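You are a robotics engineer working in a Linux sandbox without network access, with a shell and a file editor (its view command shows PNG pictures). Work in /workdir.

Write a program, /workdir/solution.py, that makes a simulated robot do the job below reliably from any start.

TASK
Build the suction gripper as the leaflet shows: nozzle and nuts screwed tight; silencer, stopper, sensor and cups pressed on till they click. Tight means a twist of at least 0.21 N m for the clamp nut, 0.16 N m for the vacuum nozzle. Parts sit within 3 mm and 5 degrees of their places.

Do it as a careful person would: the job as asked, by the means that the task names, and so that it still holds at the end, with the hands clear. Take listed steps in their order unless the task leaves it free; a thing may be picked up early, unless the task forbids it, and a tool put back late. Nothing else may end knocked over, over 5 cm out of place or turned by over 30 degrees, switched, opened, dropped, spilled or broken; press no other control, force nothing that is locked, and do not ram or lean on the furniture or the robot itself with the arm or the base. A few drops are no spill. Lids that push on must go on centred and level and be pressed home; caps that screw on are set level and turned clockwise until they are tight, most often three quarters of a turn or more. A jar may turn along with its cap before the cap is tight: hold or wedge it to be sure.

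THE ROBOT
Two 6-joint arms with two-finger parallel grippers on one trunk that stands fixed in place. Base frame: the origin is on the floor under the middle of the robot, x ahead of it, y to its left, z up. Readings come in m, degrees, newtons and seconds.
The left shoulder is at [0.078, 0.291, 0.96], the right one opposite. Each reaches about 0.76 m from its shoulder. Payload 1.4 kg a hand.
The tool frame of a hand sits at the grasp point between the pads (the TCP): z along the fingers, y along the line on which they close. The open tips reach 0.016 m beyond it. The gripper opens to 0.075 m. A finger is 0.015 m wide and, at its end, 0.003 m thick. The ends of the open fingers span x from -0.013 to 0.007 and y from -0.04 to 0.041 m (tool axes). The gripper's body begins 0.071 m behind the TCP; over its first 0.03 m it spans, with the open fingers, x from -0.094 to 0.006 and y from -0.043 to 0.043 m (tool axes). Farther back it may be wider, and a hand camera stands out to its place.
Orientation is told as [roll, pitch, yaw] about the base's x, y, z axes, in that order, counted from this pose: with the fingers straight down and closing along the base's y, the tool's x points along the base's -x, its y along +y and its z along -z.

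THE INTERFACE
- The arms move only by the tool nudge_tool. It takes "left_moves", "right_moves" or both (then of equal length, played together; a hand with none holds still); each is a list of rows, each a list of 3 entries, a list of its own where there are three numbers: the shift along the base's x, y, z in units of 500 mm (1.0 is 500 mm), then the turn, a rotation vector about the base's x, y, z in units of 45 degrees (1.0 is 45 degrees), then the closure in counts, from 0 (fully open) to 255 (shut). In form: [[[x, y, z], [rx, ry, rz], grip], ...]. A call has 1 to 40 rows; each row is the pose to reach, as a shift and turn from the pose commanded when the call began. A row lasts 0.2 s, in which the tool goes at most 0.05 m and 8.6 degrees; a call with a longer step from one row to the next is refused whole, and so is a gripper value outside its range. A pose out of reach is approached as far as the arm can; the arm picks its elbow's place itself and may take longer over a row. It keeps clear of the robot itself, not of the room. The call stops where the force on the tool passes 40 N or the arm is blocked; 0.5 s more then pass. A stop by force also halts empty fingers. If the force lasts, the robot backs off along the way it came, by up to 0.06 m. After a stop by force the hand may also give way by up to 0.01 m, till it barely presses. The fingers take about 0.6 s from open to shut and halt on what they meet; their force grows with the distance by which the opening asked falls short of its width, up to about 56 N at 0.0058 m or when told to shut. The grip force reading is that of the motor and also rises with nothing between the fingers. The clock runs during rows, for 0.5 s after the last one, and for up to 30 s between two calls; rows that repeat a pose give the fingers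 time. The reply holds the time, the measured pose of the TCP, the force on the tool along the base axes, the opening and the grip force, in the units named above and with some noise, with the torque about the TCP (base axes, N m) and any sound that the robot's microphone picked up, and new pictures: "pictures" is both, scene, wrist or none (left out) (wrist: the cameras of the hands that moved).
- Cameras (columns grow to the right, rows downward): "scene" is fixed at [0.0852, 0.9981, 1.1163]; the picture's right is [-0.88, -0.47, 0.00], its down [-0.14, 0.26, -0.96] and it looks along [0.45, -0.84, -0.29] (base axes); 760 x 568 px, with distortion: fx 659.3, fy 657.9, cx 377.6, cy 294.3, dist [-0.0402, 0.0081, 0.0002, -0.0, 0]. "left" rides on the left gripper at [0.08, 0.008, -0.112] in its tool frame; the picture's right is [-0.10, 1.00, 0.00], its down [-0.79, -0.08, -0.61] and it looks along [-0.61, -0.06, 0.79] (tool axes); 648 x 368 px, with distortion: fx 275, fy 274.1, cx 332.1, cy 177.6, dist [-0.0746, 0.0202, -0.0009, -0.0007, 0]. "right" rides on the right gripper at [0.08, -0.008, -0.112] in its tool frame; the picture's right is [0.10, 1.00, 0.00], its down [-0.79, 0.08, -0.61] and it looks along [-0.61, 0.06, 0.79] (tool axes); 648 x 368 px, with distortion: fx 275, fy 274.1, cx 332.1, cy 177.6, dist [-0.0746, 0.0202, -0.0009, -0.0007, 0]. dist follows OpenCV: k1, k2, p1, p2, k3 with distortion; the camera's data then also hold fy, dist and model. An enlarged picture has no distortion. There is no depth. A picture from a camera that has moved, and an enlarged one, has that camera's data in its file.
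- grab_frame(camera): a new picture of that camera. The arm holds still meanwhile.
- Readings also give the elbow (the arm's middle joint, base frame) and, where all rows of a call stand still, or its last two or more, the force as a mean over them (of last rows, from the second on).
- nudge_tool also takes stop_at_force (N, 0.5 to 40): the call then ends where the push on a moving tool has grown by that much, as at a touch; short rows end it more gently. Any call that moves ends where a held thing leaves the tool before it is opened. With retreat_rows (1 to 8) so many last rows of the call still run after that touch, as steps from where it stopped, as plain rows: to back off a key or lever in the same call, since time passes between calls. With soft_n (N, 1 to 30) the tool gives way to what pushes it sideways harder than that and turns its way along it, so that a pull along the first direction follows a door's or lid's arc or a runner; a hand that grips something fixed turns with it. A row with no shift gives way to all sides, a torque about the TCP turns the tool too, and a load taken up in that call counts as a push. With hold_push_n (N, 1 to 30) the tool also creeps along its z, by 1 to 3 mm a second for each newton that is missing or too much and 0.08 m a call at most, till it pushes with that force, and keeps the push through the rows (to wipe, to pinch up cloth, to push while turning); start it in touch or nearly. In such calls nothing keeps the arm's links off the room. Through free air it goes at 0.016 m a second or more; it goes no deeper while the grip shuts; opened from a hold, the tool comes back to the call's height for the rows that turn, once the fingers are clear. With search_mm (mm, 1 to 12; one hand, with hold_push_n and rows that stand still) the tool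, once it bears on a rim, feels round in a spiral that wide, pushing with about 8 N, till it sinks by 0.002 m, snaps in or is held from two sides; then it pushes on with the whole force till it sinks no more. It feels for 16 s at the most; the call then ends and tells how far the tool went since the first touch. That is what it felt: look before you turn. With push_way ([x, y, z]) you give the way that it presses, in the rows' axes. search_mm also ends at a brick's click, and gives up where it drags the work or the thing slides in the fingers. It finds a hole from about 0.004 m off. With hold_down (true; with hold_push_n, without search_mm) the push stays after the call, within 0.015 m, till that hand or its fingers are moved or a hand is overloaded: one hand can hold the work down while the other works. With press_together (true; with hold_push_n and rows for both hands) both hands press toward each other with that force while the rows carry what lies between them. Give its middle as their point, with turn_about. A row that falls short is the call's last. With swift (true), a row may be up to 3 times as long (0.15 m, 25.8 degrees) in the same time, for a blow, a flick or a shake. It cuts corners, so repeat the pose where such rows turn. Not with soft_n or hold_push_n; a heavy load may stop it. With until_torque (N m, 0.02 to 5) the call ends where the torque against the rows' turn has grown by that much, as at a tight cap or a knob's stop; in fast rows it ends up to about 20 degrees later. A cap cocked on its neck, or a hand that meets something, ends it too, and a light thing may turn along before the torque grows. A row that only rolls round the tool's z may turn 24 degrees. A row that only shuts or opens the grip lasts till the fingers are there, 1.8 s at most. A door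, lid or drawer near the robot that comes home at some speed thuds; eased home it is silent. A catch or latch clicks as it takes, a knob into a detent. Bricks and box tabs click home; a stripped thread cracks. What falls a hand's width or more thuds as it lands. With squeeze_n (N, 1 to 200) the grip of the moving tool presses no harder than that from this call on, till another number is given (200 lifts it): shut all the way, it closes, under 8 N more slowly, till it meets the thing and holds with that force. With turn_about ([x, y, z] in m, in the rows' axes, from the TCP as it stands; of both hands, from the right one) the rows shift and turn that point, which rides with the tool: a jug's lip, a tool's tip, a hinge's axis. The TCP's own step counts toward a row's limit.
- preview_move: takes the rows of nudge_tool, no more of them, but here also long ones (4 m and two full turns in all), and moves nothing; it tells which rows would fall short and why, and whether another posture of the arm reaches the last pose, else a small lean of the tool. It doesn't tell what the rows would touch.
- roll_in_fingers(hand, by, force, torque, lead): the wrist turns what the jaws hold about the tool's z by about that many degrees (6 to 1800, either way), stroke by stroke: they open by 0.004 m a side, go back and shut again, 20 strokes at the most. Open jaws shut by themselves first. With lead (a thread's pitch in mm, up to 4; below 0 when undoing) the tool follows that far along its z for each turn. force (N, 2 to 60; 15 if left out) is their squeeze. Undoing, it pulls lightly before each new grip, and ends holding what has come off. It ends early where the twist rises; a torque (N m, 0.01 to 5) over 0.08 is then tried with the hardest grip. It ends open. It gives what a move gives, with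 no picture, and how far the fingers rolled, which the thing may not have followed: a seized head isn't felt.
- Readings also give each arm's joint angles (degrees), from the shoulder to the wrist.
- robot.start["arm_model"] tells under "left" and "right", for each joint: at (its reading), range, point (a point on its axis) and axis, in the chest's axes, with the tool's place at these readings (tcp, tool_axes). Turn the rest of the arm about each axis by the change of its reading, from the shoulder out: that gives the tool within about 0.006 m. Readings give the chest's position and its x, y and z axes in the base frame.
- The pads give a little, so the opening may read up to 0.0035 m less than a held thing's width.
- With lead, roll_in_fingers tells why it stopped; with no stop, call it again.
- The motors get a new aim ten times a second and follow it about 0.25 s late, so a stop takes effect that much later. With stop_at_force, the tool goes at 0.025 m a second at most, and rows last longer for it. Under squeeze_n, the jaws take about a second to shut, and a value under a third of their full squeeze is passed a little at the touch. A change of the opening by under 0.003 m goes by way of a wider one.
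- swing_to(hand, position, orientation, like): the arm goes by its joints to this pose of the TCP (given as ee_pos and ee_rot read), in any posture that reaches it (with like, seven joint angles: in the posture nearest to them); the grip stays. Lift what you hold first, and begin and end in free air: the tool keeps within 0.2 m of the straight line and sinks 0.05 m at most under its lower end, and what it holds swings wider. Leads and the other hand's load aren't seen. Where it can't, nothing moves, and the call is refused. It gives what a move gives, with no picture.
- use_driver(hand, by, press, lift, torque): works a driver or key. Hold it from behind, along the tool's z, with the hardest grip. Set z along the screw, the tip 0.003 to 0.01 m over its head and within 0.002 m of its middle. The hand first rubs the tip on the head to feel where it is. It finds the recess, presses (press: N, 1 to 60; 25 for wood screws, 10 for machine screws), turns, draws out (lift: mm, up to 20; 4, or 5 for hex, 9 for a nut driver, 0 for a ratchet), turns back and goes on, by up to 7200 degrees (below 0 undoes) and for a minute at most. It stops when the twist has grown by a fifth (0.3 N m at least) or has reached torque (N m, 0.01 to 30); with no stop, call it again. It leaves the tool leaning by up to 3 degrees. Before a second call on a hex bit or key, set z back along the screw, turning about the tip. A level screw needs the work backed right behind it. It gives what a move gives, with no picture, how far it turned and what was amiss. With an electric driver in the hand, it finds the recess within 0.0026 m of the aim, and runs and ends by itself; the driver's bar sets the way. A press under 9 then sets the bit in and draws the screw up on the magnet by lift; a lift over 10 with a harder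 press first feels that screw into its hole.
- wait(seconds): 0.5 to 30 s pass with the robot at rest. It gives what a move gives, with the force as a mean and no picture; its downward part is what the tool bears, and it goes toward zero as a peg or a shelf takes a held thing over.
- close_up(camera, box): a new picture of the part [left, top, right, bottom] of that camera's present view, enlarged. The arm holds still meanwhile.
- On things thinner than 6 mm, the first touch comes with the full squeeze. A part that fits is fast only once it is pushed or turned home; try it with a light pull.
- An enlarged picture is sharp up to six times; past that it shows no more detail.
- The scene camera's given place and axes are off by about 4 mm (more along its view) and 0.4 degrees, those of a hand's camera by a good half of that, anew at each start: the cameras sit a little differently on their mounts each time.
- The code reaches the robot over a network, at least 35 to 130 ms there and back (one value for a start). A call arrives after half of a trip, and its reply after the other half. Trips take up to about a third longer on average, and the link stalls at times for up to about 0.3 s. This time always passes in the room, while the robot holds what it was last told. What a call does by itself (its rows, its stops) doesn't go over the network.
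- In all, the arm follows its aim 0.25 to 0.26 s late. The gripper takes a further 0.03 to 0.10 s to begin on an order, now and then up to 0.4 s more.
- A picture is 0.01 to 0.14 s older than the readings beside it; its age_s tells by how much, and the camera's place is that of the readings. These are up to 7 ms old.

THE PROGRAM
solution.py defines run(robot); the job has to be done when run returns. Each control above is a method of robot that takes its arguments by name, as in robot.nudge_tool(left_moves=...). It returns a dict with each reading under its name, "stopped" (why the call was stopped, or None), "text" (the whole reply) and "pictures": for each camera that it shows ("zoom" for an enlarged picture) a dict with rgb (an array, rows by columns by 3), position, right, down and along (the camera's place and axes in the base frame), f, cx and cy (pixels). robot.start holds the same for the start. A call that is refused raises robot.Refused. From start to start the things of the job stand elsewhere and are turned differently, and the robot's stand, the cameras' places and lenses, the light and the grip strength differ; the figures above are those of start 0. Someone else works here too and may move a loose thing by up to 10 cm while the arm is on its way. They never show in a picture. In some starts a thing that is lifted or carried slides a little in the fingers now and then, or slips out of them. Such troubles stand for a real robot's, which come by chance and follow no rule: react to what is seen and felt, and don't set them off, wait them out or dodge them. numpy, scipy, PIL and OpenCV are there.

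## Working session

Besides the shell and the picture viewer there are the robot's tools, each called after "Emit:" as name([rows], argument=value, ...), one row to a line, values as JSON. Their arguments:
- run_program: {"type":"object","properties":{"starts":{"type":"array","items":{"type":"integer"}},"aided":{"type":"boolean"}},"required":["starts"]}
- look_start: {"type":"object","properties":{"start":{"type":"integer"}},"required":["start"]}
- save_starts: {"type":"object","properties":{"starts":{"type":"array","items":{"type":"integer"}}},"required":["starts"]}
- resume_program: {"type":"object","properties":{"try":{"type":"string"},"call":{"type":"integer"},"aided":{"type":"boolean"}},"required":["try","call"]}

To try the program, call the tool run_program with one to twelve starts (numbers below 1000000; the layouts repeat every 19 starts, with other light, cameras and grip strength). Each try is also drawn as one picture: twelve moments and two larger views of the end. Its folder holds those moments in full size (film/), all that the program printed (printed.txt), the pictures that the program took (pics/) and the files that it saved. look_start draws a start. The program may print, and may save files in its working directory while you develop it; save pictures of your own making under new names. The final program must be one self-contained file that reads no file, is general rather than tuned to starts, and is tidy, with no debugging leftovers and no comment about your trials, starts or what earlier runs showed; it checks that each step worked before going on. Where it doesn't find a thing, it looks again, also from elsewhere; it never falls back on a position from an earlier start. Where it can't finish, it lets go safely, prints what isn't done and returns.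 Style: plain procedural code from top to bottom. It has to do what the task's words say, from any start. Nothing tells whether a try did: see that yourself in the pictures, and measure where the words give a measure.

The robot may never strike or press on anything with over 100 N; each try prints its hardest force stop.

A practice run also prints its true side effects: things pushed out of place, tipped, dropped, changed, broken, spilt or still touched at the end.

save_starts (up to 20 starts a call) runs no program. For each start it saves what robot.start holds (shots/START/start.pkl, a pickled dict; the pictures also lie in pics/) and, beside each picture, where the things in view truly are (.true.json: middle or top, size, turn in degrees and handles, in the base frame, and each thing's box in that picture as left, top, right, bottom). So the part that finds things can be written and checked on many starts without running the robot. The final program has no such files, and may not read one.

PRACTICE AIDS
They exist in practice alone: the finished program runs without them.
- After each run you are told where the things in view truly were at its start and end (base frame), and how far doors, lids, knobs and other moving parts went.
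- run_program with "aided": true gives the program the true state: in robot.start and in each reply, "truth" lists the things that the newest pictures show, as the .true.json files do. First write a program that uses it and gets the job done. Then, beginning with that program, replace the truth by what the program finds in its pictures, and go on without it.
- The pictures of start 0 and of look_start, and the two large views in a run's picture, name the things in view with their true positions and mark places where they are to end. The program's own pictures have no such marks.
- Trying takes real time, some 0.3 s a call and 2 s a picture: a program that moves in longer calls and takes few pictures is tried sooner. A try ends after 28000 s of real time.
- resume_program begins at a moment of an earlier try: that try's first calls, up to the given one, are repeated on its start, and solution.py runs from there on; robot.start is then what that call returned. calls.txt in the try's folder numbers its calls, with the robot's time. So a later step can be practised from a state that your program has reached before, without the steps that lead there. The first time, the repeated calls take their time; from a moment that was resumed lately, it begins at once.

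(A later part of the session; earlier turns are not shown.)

Emit:
run_program(starts=[20,22,23,26,27,28,29,30,31,33,35,36])

```text
start 20: the program ran to its end; ended at 3056 s after 1588 calls; force stops 0; side effects: none; picture: runs/020_start20/film.png
truly, at the start (base frame, m): hub plate middle [0.437, 0.085, 0.759], turned 87.0 degrees; long arm middle [0.732, 0.371, 0.76], turned 20.0 degrees; long arm middle [0.623, 0.216, 0.76], turned 108.0 degrees; short arm middle [0.449, 0.304, 0.76], turned 29.0 degrees; short arm middle [0.512, 0.399, 0.76], turned 4.0 degrees; clamp nut middle [0.283, 0.255, 0.747], turned 91.0 degrees; suction cup middle [0.635, 0.103, 0.753], turned -50.0 degrees; clamp nut middle [0.313, 0.408, 0.747], turned -78.0 degrees; suction cup middle [0.484, -0.121, 0.753], turned 26.0 degrees; clamp nut middle [0.283, 0.078, 0.747], turned -135.0 degrees; suction cup middle [0.319, -0.28, 0.753], turned 171.0 degrees; clamp nut middle [0.29, -0.11, 0.747], turned 66.0 degrees; suction cup middle [0.461, -0.305, 0.753], turned 68.0 degrees; vacuum nozzle middle [0.658, -0.031, 0.757], turned 114.0 degrees; silencer middle [0.424, -0.217, 0.752], turned 35.0 degrees; sheet sensor middle [0.293, -0.214, 0.769], turned 9.0 degrees
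truly, at the end (base frame, m): hub plate middle [0.422, 0.099, 0.759], turned 78.0 degrees; long arm middle [0.344, 0.023, 0.772], turned -137.0 degrees; long arm middle [0.464, -0.002, 0.772], turned -67.0 degrees; short arm middle [0.389, 0.198, 0.772], turned 113.0 degrees; short arm middle [0.492, 0.178, 0.772], turned 44.0 degrees; clamp nut middle [0.445, 0.042, 0.773], turned 22.0 degrees; suction cup middle [0.635, 0.103, 0.753], turned -50.0 degrees; clamp nut middle [0.379, 0.055, 0.773], turned -162.0 degrees; suction cup middle [0.484, -0.121, 0.753], turned 26.0 degrees; clamp nut middle [0.402, 0.169, 0.773], turned -129.0 degrees; suction cup middle [0.319, -0.28, 0.753], turned 171.0 degrees; clamp nut middle [0.435, 0.172, 0.759], turned 20.0 degrees; suction cup middle [0.461, -0.305, 0.753], turned 68.0 degrees; vacuum nozzle middle [0.424, 0.105, 0.769], turned 157.0 degrees; silencer middle [0.424, -0.217, 0.752], turned 35.0 degrees; sheet sensor middle [0.293, -0.214, 0.769], turned 9.0 degrees
Not done: nut, silencer, stopper, sensor, cup, cup, cup, cup
troubles 13

start 22: the program ran to its end; ended at 4118 s after 2571 calls; force stops 0; side effects: none; picture: runs/020_start22/film.png
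truly, at the start (base frame, m): hub plate middle [0.437, -0.034, 0.759], turned -110.0 degrees; long arm middle [0.608, 0.114, 0.76], turned 106.0 degrees; long arm middle [0.509, 0.321, 0.76], turned 13.0 degrees; short arm middle [0.464, 0.203, 0.76], turned 58.0 degrees; short arm middle [0.3, 0.316, 0.76], turned 15.0 degrees; clamp nut middle [0.295, 0.18, 0.747], turned 59.0 degrees; suction cup middle [0.467, -0.421, 0.753], turned 137.0 degrees; clamp nut middle [0.467, -0.197, 0.747], turned 173.0 degrees; suction cup middle [0.604, -0.548, 0.753], turned -129.0 degrees; clamp nut middle [0.264, -0.155, 0.747], turned -110.0 degrees; suction cup middle [0.604, -0.102, 0.753], turned -79.0 degrees; clamp nut middle [0.283, 0.033, 0.747], turned 98.0 degrees; suction cup middle [0.33, -0.317, 0.753], turned -104.0 degrees; vacuum nozzle middle [0.268, -0.3, 0.757], turned 86.0 degrees; silencer middle [0.631, -0.285, 0.752], turned 147.0 degrees; sheet sensor middle [0.575, -0.012, 0.769], turned -79.0 degrees
truly, at the end (base frame, m): hub plate middle [0.386, -0.013, 0.759], turned -96.0 degrees; long arm middle [0.431, 0.348, 0.76], turned -72.0 degrees; long arm middle [0.457, 0.071, 0.772], turned 49.0 degrees; short arm middle [0.464, 0.203, 0.76], turned 58.0 degrees; short arm middle [0.3, 0.316, 0.76], turned 15.0 degrees; clamp nut middle [0.295, 0.18, 0.747], turned 59.0 degrees; suction cup middle [0.467, -0.421, 0.753], turned 137.0 degrees; clamp nut middle [0.467, -0.197, 0.747], turned 173.0 degrees; suction cup middle [0.604, -0.548, 0.753], turned -129.0 degrees; clamp nut middle [0.264, -0.155, 0.747], turned -110.0 degrees; suction cup middle [0.604, -0.102, 0.753], turned -79.0 degrees; clamp nut middle [0.283, 0.033, 0.747], turned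 98.0 degrees; suction cup middle [0.33, -0.317, 0.753], turned -104.0 degrees; vacuum nozzle middle [0.386, -0.019, 0.769], turned 130.0 degrees; silencer middle [0.631, -0.285, 0.752], turned 147.0 degrees; sheet sensor middle [0.575, -0.012, 0.769], turned -79.0 degrees
Not done: long, short, short, nut, nut, nut, nut, silencer, stopper, sensor, cup, cup, cup, cup
troubles 12

start 23: the program ran to its end; ended at 3199 s after 1710 calls; force stops 0; side effects: none; picture: runs/020_start23/film.png
truly, at the start (base frame, m): hub plate middle [0.567, 0.177, 0.759], turned 8.0 degrees; long arm middle [0.712, 0.494, 0.76], turned -166.0 degrees; long arm middle [0.489, 0.424, 0.76], turned 117.0 degrees; short arm middle [0.365, 0.349, 0.76], turned 82.0 degrees; short arm middle [0.348, 0.547, 0.76], turned 99.0 degrees; clamp nut middle [0.404, 0.44, 0.747], turned -133.0 degrees; suction cup middle [0.68, -0.136, 0.753], turned -15.0 degrees; clamp nut middle [0.649, 0.336, 0.747], turned 38.0 degrees; suction cup middle [0.447, 0.034, 0.753], turned -178.0 degrees; clamp nut middle [0.361, -0.227, 0.747], turned 42.0 degrees; suction cup middle [0.344, -0.156, 0.753], turned -19.0 degrees; clamp nut middle [0.353, 0.164, 0.747], turned 174.0 degrees; suction cup middle [0.7, -0.297, 0.753], turned 147.0 degrees; vacuum nozzle middle [0.689, -0.055, 0.757], turned -45.0 degrees; silencer middle [0.54, -0.271, 0.752], turned 131.0 degrees; sheet sensor middle [0.493, -0.227, 0.769], turned -145.0 degrees
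truly, at the end (base frame, m): hub plate middle [0.451, 0.241, 0.759], turned 57.0 degrees; long arm middle [0.453, 0.132, 0.772], turned -88.0 degrees; long arm middle [0.351, 0.199, 0.772], turned -158.0 degrees; short arm middle [0.456, 0.347, 0.772], turned 93.0 degrees; short arm middle [0.545, 0.289, 0.772], turned 22.0 degrees; clamp nut middle [0.395, 0.217, 0.773], turned -158.0 degrees; suction cup middle [0.307, 0.182, 0.795], turned 20.0 degrees; clamp nut middle [0.452, 0.18, 0.773], turned -50.0 degrees; suction cup middle [0.455, 0.085, 0.795], turned -176.0 degrees; clamp nut middle [0.458, 0.314, 0.773], turned 68.0 degrees; suction cup middle [0.455, 0.379, 0.795], turned 54.0 degrees; clamp nut middle [0.515, 0.277, 0.773], turned -152.0 degrees; suction cup middle [0.575, 0.301, 0.795], turned -116.0 degrees; vacuum nozzle middle [0.455, 0.247, 0.769], turned 31.0 degrees; silencer middle [0.455, 0.247, 0.791], turned -151.0 degrees; sheet sensor middle [0.486, 0.227, 0.771], turned -77.0 degrees
The suction gripper is built.
troubles 4

start 26: the program ran to its end; ended at 2645 s after 1355 calls; force stops 0; side effects: none; picture: runs/020_start26/film.png
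truly, at the start (base frame, m): hub plate middle [0.557, 0.081, 0.759], turned 22.0 degrees; long arm middle [0.737, 0.327, 0.76], turned -17.0 degrees; long arm middle [0.381, 0.285, 0.76], turned -59.0 degrees; short arm middle [0.623, 0.308, 0.76], turned 94.0 degrees; short arm middle [0.542, 0.441, 0.76], turned 112.0 degrees; clamp nut middle [0.391, -0.016, 0.747], turned -172.0 degrees; suction cup middle [0.471, -0.092, 0.753], turned 19.0 degrees; clamp nut middle [0.534, -0.137, 0.747], turned 146.0 degrees; suction cup middle [0.392, -0.322, 0.753], turned -130.0 degrees; clamp nut middle [0.561, 0.292, 0.747], turned -154.0 degrees; suction cup middle [0.545, -0.207, 0.753], turned -154.0 degrees; clamp nut middle [0.381, -0.108, 0.747], turned 161.0 degrees; suction cup middle [0.549, -0.299, 0.753], turned -69.0 degrees; vacuum nozzle middle [0.477, -0.359, 0.757], turned 28.0 degrees; silencer middle [0.717, -0.056, 0.752], turned 94.0 degrees; sheet sensor middle [0.623, -0.078, 0.769], turned 180.0 degrees
truly, at the end (base frame, m): hub plate middle [0.442, 0.168, 0.759], turned 89.0 degrees; long arm middle [0.379, 0.079, 0.772], turned -126.0 degrees; long arm middle [0.501, 0.077, 0.772], turned -56.0 degrees; short arm middle [0.497, 0.258, 0.772], turned 54.0 degrees; short arm middle [0.391, 0.26, 0.772], turned 124.0 degrees; clamp nut middle [0.475, 0.116, 0.773], turned 154.0 degrees; suction cup middle [0.471, -0.092, 0.753], turned 19.0 degrees; clamp nut middle [0.477, 0.232, 0.773], turned 131.0 degrees; suction cup middle [0.392, -0.322, 0.753], turned -130.0 degrees; clamp nut middle [0.409, 0.233, 0.773], turned 129.0 degrees; suction cup middle [0.545, -0.207, 0.753], turned -154.0 degrees; clamp nut middle [0.407, 0.117, 0.773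], turned -116.0 degrees; suction cup middle [0.549, -0.299, 0.753], turned -69.0 degrees; vacuum nozzle middle [0.442, 0.175, 0.769], turned 43.0 degrees; silencer middle [0.717, -0.056, 0.752], turned 94.0 degrees; sheet sensor middle [0.623, -0.078, 0.769], turned 180.0 degrees
Not done: silencer, stopper, sensor, cup, cup, cup, cup
troubles 15

start 27: the program ran to its end; ended at 2886 s after 1515 calls; force stops 0; side effects: none; picture: runs/020_start27/film.png
truly, at the start (base frame, m): hub plate middle [0.407, 0.048, 0.759], turned -88.0 degrees; long arm middle [0.497, 0.291, 0.76], turned 21.0 degrees; long arm middle [0.394, 0.407, 0.76], turned -103.0 degrees; short arm middle [0.296, 0.35, 0.76], turned -133.0 degrees; short arm middle [0.327, 0.22, 0.76], turned 148.0 degrees; clamp nut middle [0.618, 0.152, 0.747], turned -56.0 degrees; suction cup middle [0.354, -0.112, 0.753], turned -166.0 degrees; clamp nut middle [0.262, 0.085, 0.747], turned 46.0 degrees; suction cup middle [0.412, -0.358, 0.753], turned 151.0 degrees; clamp nut middle [0.278, -0.032, 0.747], turned -41.0 degrees; suction cup middle [0.586, -0.246, 0.753], turned -111.0 degrees; clamp nut middle [0.422, -0.158, 0.747], turned 0.0 degrees; suction cup middle [0.246, -0.195, 0.753], turned -25.0 degrees; vacuum nozzle middle [0.586, -0.048, 0.757], turned -51.0 degrees; silencer middle [0.563, 0.024, 0.752], turned -40.0 degrees; sheet sensor middle [0.534, -0.113, 0.769], turned -27.0 degrees
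truly, at the end (base frame, m): hub plate middle [0.377, 0.029, 0.759], turned -87.0 degrees; long arm middle [0.433, 0.123, 0.772], turned 58.0 degrees; long arm middle [0.311, 0.116, 0.772], turned 128.0 degrees; short arm middle [0.435, -0.058, 0.772], turned -52.0 degrees; short arm middle [0.33, -0.064, 0.772], turned -122.0 degrees; clamp nut middle [0.408, 0.083, 0.773], turned -82.0 degrees; suction cup middle [0.282, 0.153, 0.795], turned -78.0 degrees; clamp nut middle [0.34, 0.079, 0.773], turned 29.0 degrees; suction cup middle [0.455, -0.084, 0.795], turned -174.0 degrees; clamp nut middle [0.415, -0.033, 0.773], turned -98.0 degrees; suction cup middle [0.458, 0.164, 0.795], turned -117.0 degrees; clamp nut middle [0.347, -0.037, 0.773], turned 7.0 degrees; suction cup middle [0.312, -0.092, 0.795], turned -38.0 degrees; silencer middle [0.378, 0.023, 0.791], turned -27.0 degrees; sheet sensor middle [0.341, 0.021, 0.771], turned -50.0 degrees; blanking stopper middle [0.415, 0.025, 0.754], turned 120.0 degrees
The suction gripper is built.
troubles 0

start 28: the program ran to its end; ended at 3463 s after 1756 calls; force stops 0; side effects: none; picture: runs/020_start28/film.png
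truly, at the start (base frame, m): hub plate middle [0.445, 0.245, 0.759], turned 175.0 degrees; long arm middle [0.671, 0.542, 0.76], turned 89.0 degrees; long arm middle [0.292, 0.416, 0.76], turned 26.0 degrees; short arm middle [0.423, 0.501, 0.76], turned -148.0 degrees; short arm middle [0.577, 0.398, 0.76], turned -77.0 degrees; clamp nut middle [0.546, 0.5, 0.747], turned 173.0 degrees; suction cup middle [0.616, -0.214, 0.753], turned -1.0 degrees; clamp nut middle [0.451, 0.379, 0.747], turned 12.0 degrees; suction cup middle [0.436, 0.001, 0.753], turned -23.0 degrees; clamp nut middle [0.574, 0.051, 0.747], turned -30.0 degrees; suction cup middle [0.41, 0.118, 0.753], turned -99.0 degrees; clamp nut middle [0.504, 0.046, 0.747], turned 96.0 degrees; suction cup middle [0.423, -0.155, 0.753], turned -73.0 degrees; vacuum nozzle middle [0.633, 0.119, 0.757], turned -92.0 degrees; silencer middle [0.695, -0.133, 0.752], turned 92.0 degrees; sheet sensor middle [0.349, 0.097, 0.769], turned -33.0 degrees
truly, at the end (base frame, m): hub plate middle [0.445, 0.246, 0.759], turned 174.0 degrees; long arm middle [0.541, 0.298, 0.772], turned 29.0 degrees; long arm middle [0.529, 0.176, 0.772], turned -40.0 degrees; short arm middle [0.36, 0.307, 0.772], turned 139.0 degrees; short arm middle [0.35, 0.203, 0.772], turned -151.0 degrees; clamp nut middle [0.459, 0.273, 0.759], turned -42.0 degrees; suction cup middle [0.616, -0.214, 0.753], turned -1.0 degrees; clamp nut middle [0.493, 0.207, 0.773], turned -51.0 degrees; suction cup middle [0.436, 0.001, 0.753], turned -23.0 degrees; clamp nut middle [0.5, 0.275, 0.773], turned -5.0 degrees; suction cup middle [0.41, 0.118, 0.753], turned -99.0 degrees; clamp nut middle [0.384, 0.286, 0.773], turned 142.0 degrees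; suction cup middle [0.423, -0.155, 0.753], turned -73.0 degrees; vacuum nozzle middle [0.439, 0.247, 0.769], turned -69.0 degrees; silencer middle [0.695, -0.133, 0.752], turned 92.0 degrees; sheet sensor middle [0.349, 0.097, 0.769], turned -33.0 degrees
Not done: nut, silencer, stopper, sensor, cup, cup, cup, cup
troubles 13

start 29: the program ran to its end; ended at 3001 s after 1528 calls; force stops 0; side effects: none; picture: runs/020_start29/film.png
truly, at the start (base frame, m): hub plate middle [0.609, 0.037, 0.759], turned 98.0 degrees; long arm middle [0.436, 0.172, 0.76], turned -33.0 degrees; long arm middle [0.581, 0.336, 0.76], turned 88.0 degrees; short arm middle [0.457, 0.425, 0.76], turned 67.0 degrees; short arm middle [0.387, 0.247, 0.76], turned -178.0 degrees; clamp nut middle [0.476, 0.084, 0.747], turned 148.0 degrees; suction cup middle [0.487, -0.138, 0.753], turned -30.0 degrees; clamp nut middle [0.532, 0.386, 0.747], turned -18.0 degrees; suction cup middle [0.746, -0.215, 0.753], turned -38.0 degrees; clamp nut middle [0.357, -0.096, 0.747], turned 43.0 degrees; suction cup middle [0.493, -0.222, 0.753], turned 86.0 degrees; clamp nut middle [0.368, 0.094, 0.747], turned -164.0 degrees; suction cup middle [0.546, -0.298, 0.753], turned -114.0 degrees; vacuum nozzle middle [0.404, -0.284, 0.757], turned -60.0 degrees; silencer middle [0.316, -0.045, 0.752], turned 34.0 degrees; sheet sensor middle [0.482, -0.068, 0.769], turned 76.0 degrees
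truly, at the end (base frame, m): hub plate middle [0.438, 0.176, 0.759], turned 125.0 degrees; long arm middle [0.539, 0.137, 0.772], turned -20.0 degrees; long arm middle [0.439, 0.067, 0.772], turned -90.0 degrees; short arm middle [0.428, 0.281, 0.772], turned 90.0 degrees; short arm middle [0.342, 0.22, 0.772], turned 160.0 degrees; clamp nut middle [0.495, 0.154, 0.773], turned 147.0 degrees; suction cup middle [0.487, -0.138, 0.753], turned -30.0 degrees; clamp nut middle [0.373, 0.209, 0.773], turned -79.0 degrees; suction cup middle [0.746, -0.215, 0.753], turned -38.0 degrees; clamp nut middle [0.411, 0.218, 0.759], turned -160.0 degrees; suction cup middle [0.493, -0.222, 0.753], turned 86.0 degrees; clamp nut middle [0.44, 0.114, 0.773], turned 171.0 degrees; suction cup middle [0.546, -0.298, 0.753], turned -114.0 degrees; vacuum nozzle middle [0.434, 0.181, 0.769], turned 17.0 degrees; silencer middle [0.316, -0.045, 0.752], turned 34.0 degrees; sheet sensor middle [0.482, -0.068, 0.769], turned 76.0 degrees
Not done: nut, silencer, stopper, sensor, cup, cup, cup, cup
troubles 12

start 30: the program ran to its end; ended at 2680 s after 1356 calls; force stops 0; side effects: none; picture: runs/020_start30/film.png
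truly, at the start (base frame, m): hub plate middle [0.612, 0.125, 0.759], turned -88.0 degrees; long arm middle [0.568, 0.275, 0.76], turned 7.0 degrees; long arm middle [0.524, 0.481, 0.76], turned 122.0 degrees; short arm middle [0.341, 0.498, 0.76], turned 61.0 degrees; short arm middle [0.368, 0.176, 0.76], turned 156.0 degrees; clamp nut middle [0.55, 0.392, 0.747], turned 96.0 degrees; suction cup middle [0.52, -0.188, 0.753], turned -57.0 degrees; clamp nut middle [0.461, 0.335, 0.747], turned 90.0 degrees; suction cup middle [0.536, -0.055, 0.753], turned -177.0 degrees; clamp nut middle [0.493, -0.257, 0.747], turned -92.0 degrees; suction cup middle [0.751, -0.293, 0.753], turned -98.0 degrees; clamp nut middle [0.357, -0.09, 0.747], turned -71.0 degrees; suction cup middle [0.528, -0.354, 0.753], turned -39.0 degrees; vacuum nozzle middle [0.645, -0.342, 0.757], turned -16.0 degrees; silencer middle [0.484, -0.053, 0.752], turned 152.0 degrees; sheet sensor middle [0.478, -0.113, 0.749], turned -89.0 degrees
truly, at the end (base frame, m): hub plate middle [0.402, 0.107, 0.759], turned -88.0 degrees; long arm middle [0.459, 0.2, 0.772], turned 57.0 degrees; long arm middle [0.337, 0.195, 0.772], turned 128.0 degrees; short arm middle [0.458, 0.018, 0.772], turned -52.0 degrees; short arm middle [0.353, 0.014, 0.772], turned -123.0 degrees; clamp nut middle [0.366, 0.157, 0.773], turned -32.0 degrees; suction cup middle [0.52, -0.188, 0.753], turned -57.0 degrees; clamp nut middle [0.438, 0.044, 0.773], turned 9.0 degrees; suction cup middle [0.536, -0.055, 0.753], turned -177.0 degrees; clamp nut middle [0.434, 0.16, 0.773], turned -73.0 degrees; suction cup middle [0.751, -0.293, 0.753], turned -98.0 degrees; clamp nut middle [0.37, 0.042, 0.773], turned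 -72.0 degrees; suction cup middle [0.528, -0.354, 0.753], turned -39.0 degrees; vacuum nozzle middle [0.402, 0.101, 0.769], turned 37.0 degrees; silencer middle [0.402, 0.101, 0.791], turned -176.0 degrees; sheet sensor middle [0.478, -0.113, 0.749], turned -89.0 degrees
Not done: sensor, cup, cup, cup, cup
troubles 13

start 31: the program ran to its end; ended at 1700 s after 779 calls; force stops 0; side effects: none; picture: runs/020_start31/film.png
truly, at the start (base frame, m): hub plate middle [0.515, 0.256, 0.759], turned -90.0 degrees; long arm middle [0.622, 0.561, 0.76], turned -10.0 degrees; long arm middle [0.402, 0.574, 0.76], turned -28.0 degrees; short arm middle [0.454, 0.487, 0.76], turned -173.0 degrees; short arm middle [0.63, 0.321, 0.76], turned 84.0 degrees; clamp nut middle [0.327, 0.408, 0.747], turned -106.0 degrees; suction cup middle [0.658, 0.217, 0.753], turned -166.0 degrees; clamp nut middle [0.514, 0.438, 0.747], turned -98.0 degrees; suction cup middle [0.743, -0.09, 0.753], turned -75.0 degrees; clamp nut middle [0.392, 0.199, 0.747], turned -78.0 degrees; suction cup middle [0.49, -0.184, 0.753], turned 14.0 degrees; clamp nut middle [0.394, 0.304, 0.747], turned 2.0 degrees; suction cup middle [0.598, -0.254, 0.753], turned 163.0 degrees; vacuum nozzle middle [0.348, -0.136, 0.757], turned -47.0 degrees; silencer middle [0.429, -0.164, 0.752], turned 172.0 degrees; sheet sensor middle [0.319, 0.101, 0.769], turned 121.0 degrees
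truly, at the end (base frame, m): hub plate middle [0.492, 0.272, 0.759], turned -101.0 degrees; long arm middle [0.622, 0.561, 0.76], turned -10.0 degrees; long arm middle [0.402, 0.574, 0.76], turned -28.0 degrees; short arm middle [0.454, 0.487, 0.76], turned -173.0 degrees; short arm middle [0.336, 0.199, 0.76], turned 76.0 degrees; clamp nut middle [0.327, 0.408, 0.747], turned -106.0 degrees; suction cup middle [0.658, 0.217, 0.753], turned -166.0 degrees; clamp nut middle [0.514, 0.438, 0.747], turned -98.0 degrees; suction cup middle [0.743, -0.09, 0.753], turned -75.0 degrees; clamp nut middle [0.404, 0.102, 0.747], turned -102.0 degrees; suction cup middle [0.49, -0.184, 0.753], turned 14.0 degrees; clamp nut middle [0.394, 0.304, 0.747], turned 2.0 degrees; suction cup middle [0.598, -0.254, 0.753], turned 163.0 degrees; vacuum nozzle middle [0.528, 0.269, 0.766], turned -82.0 degrees; silencer middle [0.429, -0.164, 0.752], turned 172.0 degrees; sheet sensor middle [0.319, 0.101, 0.769], turned 121.0 degrees
Not done: nozzle, long, long, short, short, nut, nut, nut, nut, silencer, stopper, sensor, cup, cup, cup, cup
troubles 12

start 33: the program ran to its end; ended at 2462 s after 1331 calls; force stops 0; side effects: none; picture: runs/020_start33/film.png
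truly, at the start (base frame, m): hub plate middle [0.428, -0.058, 0.759], turned 89.0 degrees; long arm middle [0.55, 0.181, 0.76], turned 10.0 degrees; long arm middle [0.396, 0.12, 0.76], turned -3.0 degrees; short arm middle [0.513, 0.317, 0.76], turned 72.0 degrees; short arm middle [0.272, 0.048, 0.76], turned 7.0 degrees; clamp nut middle [0.531, 0.116, 0.747], turned 55.0 degrees; suction cup middle [0.588, -0.081, 0.753], turned -44.0 degrees; clamp nut middle [0.242, -0.301, 0.747], turned -50.0 degrees; suction cup middle [0.337, -0.451, 0.753], turned 84.0 degrees; clamp nut middle [0.418, -0.297, 0.747], turned -40.0 degrees; suction cup middle [0.239, -0.152, 0.753], turned 57.0 degrees; clamp nut middle [0.262, -0.089, 0.747], turned -145.0 degrees; suction cup middle [0.443, -0.396, 0.753], turned 92.0 degrees; vacuum nozzle middle [0.743, -0.316, 0.757], turned -7.0 degrees; silencer middle [0.304, -0.042, 0.752], turned 27.0 degrees; sheet sensor middle [0.551, -0.181, 0.769], turned 44.0 degrees
truly, at the end (base frame, m): hub plate middle [0.389, -0.091, 0.759], turned 79.0 degrees; long arm middle [0.312, -0.17, 0.772], turned -135.0 degrees; long arm middle [0.432, -0.192, 0.772], turned -66.0 degrees; short arm middle [0.354, 0.008, 0.772], turned 115.0 degrees; short arm middle [0.457, -0.012, 0.772], turned 45.0 degrees; clamp nut middle [0.346, -0.048, 0.759], turned -85.0 degrees; suction cup middle [0.588, -0.081, 0.753], turned -44.0 degrees; clamp nut middle [0.412, -0.148, 0.773], turned 4.0 degrees; suction cup middle [0.337, -0.451, 0.753], turned 84.0 degrees; clamp nut middle [0.434, -0.034, 0.773], turned -17.0 degrees; suction cup middle [0.239, -0.152, 0.753], turned 57.0 degrees; clamp nut middle [0.346, -0.136, 0.773], turned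 -173.0 degrees; suction cup middle [0.443, -0.396, 0.753], turned 92.0 degrees; vacuum nozzle middle [0.39, -0.085, 0.769], turned 51.0 degrees; silencer middle [0.304, -0.042, 0.752], turned 27.0 degrees; sheet sensor middle [0.551, -0.181, 0.769], turned 44.0 degrees
Not done: nut, silencer, stopper, sensor, cup, cup, cup, cup
troubles 16

start 35: the program ran to its end; ended at 2743 s after 1391 calls; force stops 0; side effects: none; picture: runs/020_start35/film.png
truly, at the start (base frame, m): hub plate middle [0.482, 0.06, 0.759], turned -15.0 degrees; long arm middle [0.621, 0.253, 0.76], turned 103.0 degrees; long arm middle [0.486, 0.43, 0.76], turned -153.0 degrees; short arm middle [0.757, 0.341, 0.76], turned -126.0 degrees; short arm middle [0.371, 0.242, 0.76], turned 25.0 degrees; clamp nut middle [0.487, 0.291, 0.747], turned 157.0 degrees; suction cup middle [0.691, -0.434, 0.753], turned 19.0 degrees; clamp nut middle [0.465, 0.35, 0.747], turned 132.0 degrees; suction cup middle [0.433, -0.379, 0.753], turned 0.0 degrees; clamp nut middle [0.418, -0.088, 0.747], turned 81.0 degrees; suction cup middle [0.634, -0.089, 0.753], turned 11.0 degrees; clamp nut middle [0.476, -0.124, 0.747], turned 104.0 degrees; suction cup middle [0.347, -0.176, 0.753], turned -50.0 degrees; vacuum nozzle middle [0.662, -0.18, 0.757], turned 60.0 degrees; silencer middle [0.526, -0.159, 0.752], turned -18.0 degrees; sheet sensor middle [0.376, -0.326, 0.769], turned 125.0 degrees
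truly, at the end (base frame, m): hub plate middle [0.401, 0.105, 0.759], turned -97.0 degrees; long arm middle [0.472, 0.187, 0.772], turned 48.0 degrees; long arm middle [0.351, 0.203, 0.772], turned 118.0 degrees; short arm middle [0.337, 0.022, 0.772], turned -132.0 degrees; short arm middle [0.441, 0.008, 0.772], turned -63.0 degrees; clamp nut middle [0.373, 0.161, 0.773], turned 81.0 degrees; suction cup middle [0.691, -0.434, 0.753], turned 19.0 degrees; clamp nut middle [0.426, 0.037, 0.773], turned 45.0 degrees; suction cup middle [0.433, -0.379, 0.753], turned 0.0 degrees; clamp nut middle [0.359, 0.045, 0.773], turned 70.0 degrees; suction cup middle [0.634, -0.089, 0.753], turned 11.0 degrees; clamp nut middle [0.441, 0.152, 0.773], turned 112.0 degrees; suction cup middle [0.347, -0.176, 0.753], turned -50.0 degrees; vacuum nozzle middle [0.4, 0.099, 0.769], turned 92.0 degrees; silencer middle [0.4, 0.099, 0.791], turned 13.0 degrees; sheet sensor middle [0.376, -0.326, 0.769], turned 125.0 degrees
Not done: stopper, sensor, cup, cup, cup, cup
troubles 14

start 36: the program ran to its end; ended at 2927 s after 1557 calls; force stops 0; side effects: none; picture: runs/020_start36/film.png
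truly, at the start (base frame, m): hub plate middle [0.531, 0.03, 0.759], turned 90.0 degrees; long arm middle [0.69, 0.204, 0.76], turned -149.0 degrees; long arm middle [0.568, 0.34, 0.76], turned -156.0 degrees; short arm middle [0.383, 0.229, 0.76], turned -29.0 degrees; short arm middle [0.34, 0.336, 0.76], turned 99.0 degrees; clamp nut middle [0.513, 0.201, 0.747], turned -47.0 degrees; suction cup middle [0.406, -0.097, 0.753], turned -23.0 degrees; clamp nut middle [0.367, -0.015, 0.747], turned 114.0 degrees; suction cup middle [0.29, -0.251, 0.753], turned -95.0 degrees; clamp nut middle [0.305, 0.068, 0.747], turned 47.0 degrees; suction cup middle [0.291, -0.369, 0.753], turned -145.0 degrees; clamp nut middle [0.32, -0.089, 0.747], turned 101.0 degrees; suction cup middle [0.531, -0.251, 0.754], turned 99.0 degrees; vacuum nozzle middle [0.652, -0.214, 0.757], turned 89.0 degrees; silencer middle [0.571, -0.149, 0.752], turned 20.0 degrees; sheet sensor middle [0.478, -0.258, 0.769], turned 118.0 degrees
truly, at the end (base frame, m): hub plate middle [0.386, 0.075, 0.759], turned 145.0 degrees; long arm middle [0.495, 0.073, 0.772], turned 0.0 degrees; long arm middle [0.426, -0.028, 0.772], turned -70.0 degrees; short arm middle [0.341, 0.17, 0.772], turned 110.0 degrees; short arm middle [0.282, 0.083, 0.772], turned -179.0 degrees; clamp nut middle [0.314, 0.083, 0.773], turned -100.0 degrees; suction cup middle [0.33, 0.2, 0.795], turned 17.0 degrees; clamp nut middle [0.353, 0.139, 0.773], turned 171.0 degrees; suction cup middle [0.442, -0.072, 0.795], turned -84.0 degrees; clamp nut middle [0.409, 0.017, 0.773], turned -1.0 degrees; suction cup middle [0.249, 0.082, 0.795], turned -63.0 degrees; clamp nut middle [0.448, 0.073, 0.773], turned 125.0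 degrees; suction cup middle [0.543, 0.074, 0.795], turned 78.0 degrees; vacuum nozzle middle [0.381, 0.078, 0.769], turned 137.0 degrees; silencer middle [0.381, 0.078, 0.791], turned 47.0 degrees; sheet sensor middle [0.402, 0.109, 0.771], turned 162.0 degrees
The suction gripper is built.
troubles 3
```

```bash
cd /workdir; ls; wc -l src/*; ls runs | tail -15
```

```text
dev
pics
runs
shots
solution.py
src
src_019
src_020
start0
tools
   89 src/10_geometry.py
  153 src/20_models.py
  116 src/30_arms.py
  153 src/40_motion.py
  129 src/45_travel.py
  228 src/50_vision.py
  102 src/60_calibration.py
  156 src/70_survey.py
  223 src/80_handling.py
  373 src/90_assembly.py
   95 src/95_job.py
 1817 total
017_start13
018_start0
019_start0
020_start20
020_start22
020_start23
020_start26
020_start27
020_start28
020_start29
020_start30
020_start31
020_start33
020_start35
020_start36
```

```bash
cd /workdir; cat src/80_handling.py
```

```text
# ---------------------------------------------------------------- picking up and putting down

# Where the pads may take each part, best first (mm): along it, height, width there, and whether it is round there.
GRIPS = {"nut": [(0, 10, 27.4, True)], "nozzle": [(0, 11, 27.2, True)], "silencer": [(0, 13, 18.4, True)],
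         "stopper": [(0, 20, 18, True)], "cup": [(0, 22, 40, True)], "sensor": [(0, 28, 19, True), (0, 42, 19, True)],
         "long": [(18, 9.5, 25.5, False), (50, 9.5, 25.5, False), (POST["long"], 24, 14, True)],
         "short": [(18, 9.5, 25.5, False), (POST["short"], 24, 14, True)]}
TURNS = np.array([flat_pose(0, 0, 0, yaw) for yaw in np.arange(0, 360, 10) * DEG])
LEANS = (-30, -20, -10, 0, 7, 14, 21, 28, 35, 40, 44, 48, 52, 56)


def upright(T):
    return T[2, 2] > np.cos(15 * DEG)


def pinch(lean):
    """The tool's pose for a grip at the origin, heading along x. A leaning hand grips nearer to its tips."""
    return pose([0, 0, 0], hand_axes(0, lean * DEG)) @ pose(-PAD - ramp(lean, 0, 35) * np.array([2, 0, 2.5]) * MM)


def effort(hand, poses, opening, tree):
    """A cost for each pose of the hand; infinite where it can't go."""
    q, room = solve(hand, poses)
    cost = np.full(len(poses), np.inf)
    ok = np.flatnonzero(room > 0)
    fingers = finger_cloud(opening)
    body, tips = apply_each(poses[ok], BODY[hand]), apply_each(poses[ok], fingers)
    ok = ok[(body[..., 2].min(1) > BENCH + 4 * MM) & (tips[..., 2].min(1) > BENCH + MM) & (own_clearance(body) > 0)]
    gaps = [clearance(pose(UP * rise) @ poses[ok], fingers, tree) for rise in (0, 0.012, 0.025)]
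    gap = np.min(gaps + [clearance(poses[ok], BODY[hand], tree, 0.03) - 0.01], axis=0)
    cost[ok] = np.where(gap > 2 * MM, 0.012 / np.maximum(gap, MM), np.inf) + norm(q[ok, 4:]) ** 2 / 2 + 2 * ramp(room[ok], 10 * DEG, 0)
    return cost


def grasps(hand, part):
    """The ways in which a hand can take a part, easiest first."""
    T, tree, found = part["pose"], obstacles(part), []
    axis = T[:3, 0] if upright(T) or part["kind"] in POST else T[:3, 2]
    for rank, (along, height, width, is_round) in enumerate(GRIPS[part["kind"]]):
        place = flat_pose(*apply(T, [along * MM, 0, height * MM]), np.arctan2(axis[1], axis[0]))
        place[2, 3] = max(place[2, 3], BENCH + 9 * MM)
        openings = np.array([width + 18, width + 7]) * MM
        for turns in [TURNS] if is_round and upright(T) else [TURNS[:1], TURNS[18:19]]:
            for lean in LEANS:
                poses = place @ turns @ pinch(lean)
                costs = np.array([effort(hand, poses, opening, tree) + extra for opening, extra in zip(openings, (0, 1.5))])
                k, best = np.unravel_index(costs.argmin(), costs.shape)
                if np.isfinite(costs.min()):
                    found.append(dict(hand=hand, hold=inverse(poses[best]) @ T, opening=openings[k], width=width * MM, lean=lean,
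                                      rank=rank, cost=costs.min() + rank + abs(lean) / 10))
    return sorted(found, key=lambda grasp: grasp["cost"])


def size_of(kind):
    return np.ptp(FINE[kind], axis=0).max()


def mounted():
    return [part for part in parts if part["state"] == "mounted"]


def relocate(part, T):
    """Notes a part's new pose. What is mounted moves with the hub, and is looked for together with it."""
    for other in mounted() if part is parts[0] else []:
        other["pose"] = T @ inverse(part["pose"]) @ other["pose"]
    part["pose"] = T
    SHAPES["assembly"] = SHAPES["hub"] + [dict(piece, frame=inverse(parts[0]["pose"]) @ other["pose"] @ piece["frame"])
                                          for other in mounted() for piece in SHAPES[other["kind"]]]


def in_the_way(hand, part):
    """What may hide a part from a hand's camera."""
    load = arms[hand]["load"]
    return standing(part, *(mounted() if part is parts[0] else [])) + ([(load["kind"], tool_pose(hand) @ load["in hand"])] if load else [])


def observe(hand, part, span):
    """Brings a loose part's pose up to date from the hand's camera, if it still lies within the span."""
    kind, T = "assembly" if part is parts[0] else part["kind"], part["pose"]
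    has_heading = kind in POST or part is parts[0] or not upright(T)
    if upright(T):
        T = flat_pose(*T[:2, 3], BENCH, yaw_of(T))
    middle = pose(middle_of(kind))
    picture = snap(hand, (T @ middle)[:3, 3], min(size_of(kind), 0.16) + 2 * span + 0.015)
    guesses = [nudged(T @ middle, np.r_[0, 0, 0, UP * yaw * DEG]) @ inverse(middle) for yaw in ((0, -10, 10) if has_heading else (0,))]
    found, quality = locate(picture, kind, guesses, span, 1.5 * MM, (0.3 if upright(T) else 3) * DEG, in_the_way(hand, part))
    log("  seen %s %.2f" % (kind, quality), mm(difference(found, T)))  #dbg
    if quality > 0.38:
        relocate(part, flat_pose(*found[:3, 3], yaw_of(found if has_heading else T)) if upright(T) else found)
    return quality > 0.38


def look_over(hand, part):
    """Observes a loose part from where it is in plain view, and from other sides if need be."""
    park(OTHER[hand])
    for roll in (0, 60, -60):
        travel(hand, viewpoint(hand, apply(part["pose"], middle_of(part["kind"])), 0.2 + size_of(part["kind"]) / 4, 0, roll))
        if observe(hand, part, 0.03):
            return
    part["state"] = "lost"
    raise Trouble("the %s is no longer where it was" % part["kind"])


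def is_holding(hand):
    return arms[hand]["opening"] > 0.004


def look_at_load(hand):
    """Measures how the part sits between the fingers; tells whether it was seen there."""
    part, tool = arms[hand]["load"], tool_pose(hand)
    kind, T = part["kind"], tool @ part["in hand"]
    if not is_holding(hand):
        raise Trouble("the %s is not between the fingers" % kind)
    picture = snap(hand, apply(T, middle_of(kind)), size_of(kind) + 0.03)
    spread = np.array([3 * MM, 0.5 * MM, 1 * MM, 0.5 * DEG, 3 * DEG, 1 * DEG])
    found, quality = refine(picture, kind, T, T, spread, tool[:3, :3], slack=3 * MM)
    if quality < 0.6:
        slips = [tool @ pose(PAD + UP * sunk, turn([0, swing * DEG, 0])) @ pose(-PAD) @ part["in hand"]
                 for sunk in (0, 0.004, 0.008) for swing in range(-30, 31, 10)]
        for G in search(picture, kind, slips, 0.008)[:3]:
            slipped, better = refine(picture, kind, G, G, 2 * spread, tool[:3, :3], slack=3 * MM)
            if better > quality + 0.05:
                found, quality = slipped, better
    show(picture, kind, found, quality)  #dbg
    log("  in hand %.2f" % quality, mm(difference(inverse(tool) @ found, part["in hand"])))  #dbg
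    if quality > 0.3:
        part["in hand"] = inverse(tool) @ found
    return quality > 0.3


def pick_up(part, grasp):
    hand, planned = grasp["hand"], part["pose"]

    def goal():
        return part["pose"] @ inverse(grasp["hold"])

    def look(span):
        if not observe(hand, part, span):
            here = tool_pose(hand)
            look_over(hand, part)
            travel(hand, here)
        if norm(difference(part["pose"], planned) * np.repeat([1, 0.04], 3)) > 0.008:
            raise Trouble("the %s lies differently than planned" % part["kind"])

    log("pick", part["kind"], planned[:3, 3], {k: grasp[k] for k in ("hand", "lean", "rank")}, "%.1f" % grasp["cost"])  #dbg
    park(OTHER[hand])
    set_grip(hand, grasp["opening"])
    top = apply(planned, FINE[part["kind"]])[:, 2].max()
    tips = apply(goal(), finger_cloud(0))[:, 2].min()
    travel(hand, above(hand, goal(), SAFE - tips))
    look(0.02)
    glide(hand, above(hand, goal(), top + 0.01 - tips))
    look(0.008)
    glide(hand, goal(), 0.25)
    settle(hand, goal(), PAD, 0.7 * MM, 1 * MM)
    set_grip(hand, 0)
    log("  width %.1f" % (arms[hand]["opening"] / MM), mm(difference(tool_pose(hand), goal())))  #dbg
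    hold = inverse(tool_pose(hand)) @ part["pose"]
    hold[1, 3] = grasp["hold"][1, 3]
    part.update({"state": "held", "in hand": hold, "width": grasp["width"]})
    arms[hand]["load"] = part


def withdraw(hand):
    T = tool_pose(hand)
    glide(hand, above(hand, T, 0.03), 0.3, free=False)
    glide(hand, above(hand, T, max(0.05, SAFE + 0.015 - T[2, 3])), 0.8)


def let_go(hand, state, place):
    part = arms[hand]["load"]
    arms[hand]["load"], part["state"] = None, state
    relocate(part, place)
    relax(hand)
    set_grip(hand, part["width"] + 0.011)
    withdraw(hand)


def put_down(hand, place):
    part = arms[hand]["load"]
    part["pose"] = place
    yaw = yaw_of(place @ inverse(part["in hand"]) @ flat_pose(0, 0, 0, np.pi / 2))

    def goal(rise):
        T = place @ inverse(part["in hand"])
        return shifted(place, UP * rise) @ flat_pose(0, 0, 0, yaw - yaw_of(T @ flat_pose(0, 0, 0, np.pi / 2))) @ inverse(part["in hand"])

    travel(hand, above(hand, goal(0), 0.025))
    look_at_load(hand)
    glide(hand, goal(0.003), 0.25, free=False)
    glide(hand, goal(-0.002), 0.15, free=False)
    let_go(hand, "loose", place)
    if not observe(hand, part, 0.015):
        look_over(hand, part)


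def bring(part, takers):
    """Stands a part on a free spot, as handy as can be for one of the takers: (hand, its heading on an arm)."""
    kind, here = part["kind"], part["pose"][:3, 3]
    tree = obstacles(part)
    crowd = cKDTree(np.vstack([tree.data[::5, :2], bench["reserved"]]))
    places = flat_poses(lattice(np.arange(0.24, 0.7, 0.02), np.arange(-0.6, 0.6, 0.02)), np.arange(0, 360, 20) * DEG)
    spine = apply_each(places, np.outer(np.linspace(0, POST.get(kind, 0) * MM, 4), [1, 0, 0]))
    room = np.minimum(crowd.query(spine[..., :2])[0], room_at(spine)).min(1) - FINE[kind][:, 1].max()
    spots, yaws = places[:, :3, 3], np.arctan2(places[:, 1, 0], places[:, 0, 0])
    unhandy = np.min([200 * np.maximum(np.abs(stretch(hand, spots) - 0.36) - 0.08, 0)
                      + (kind in POST) * 10 * np.maximum(np.abs(wrapped(yaws + heading - bearing(hand, spots))) - 1.3, 0)
                      for hand, heading in takers], axis=0)
    cost = unhandy + 3 * norm(spots - here) + 3 * ramp(room, 0.055, 0.02) + np.where((room > 0.018), 0, np.inf)
    options = []
    for grasp in grasps("left", part) + grasps("right", part):
        poses = places @ inverse(grasp["hold"])
        ranked = np.argsort(np.where(solve(grasp["hand"], poses)[1] > 8 * DEG, cost, np.inf))[:200]
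        total = cost[ranked] + effort(grasp["hand"], poses[ranked], grasp["width"] + 0.011, tree) + 2 * grasp["cost"]
        options.append((total.min(), grasp, places[ranked[total.argmin()]]))
    total, grasp, place = min(options, key=lambda option: option[0], default=(np.inf, None, None))
    if not np.isfinite(total):
        raise Trouble("no hand can take the %s" % kind)
    log("bring", kind, "to", place[:2, 3], "%.0f cost %.1f" % (yaw_of(place) / DEG, total))  #dbg
    pick_up(part, grasp)
    put_down(grasp["hand"], place)
```

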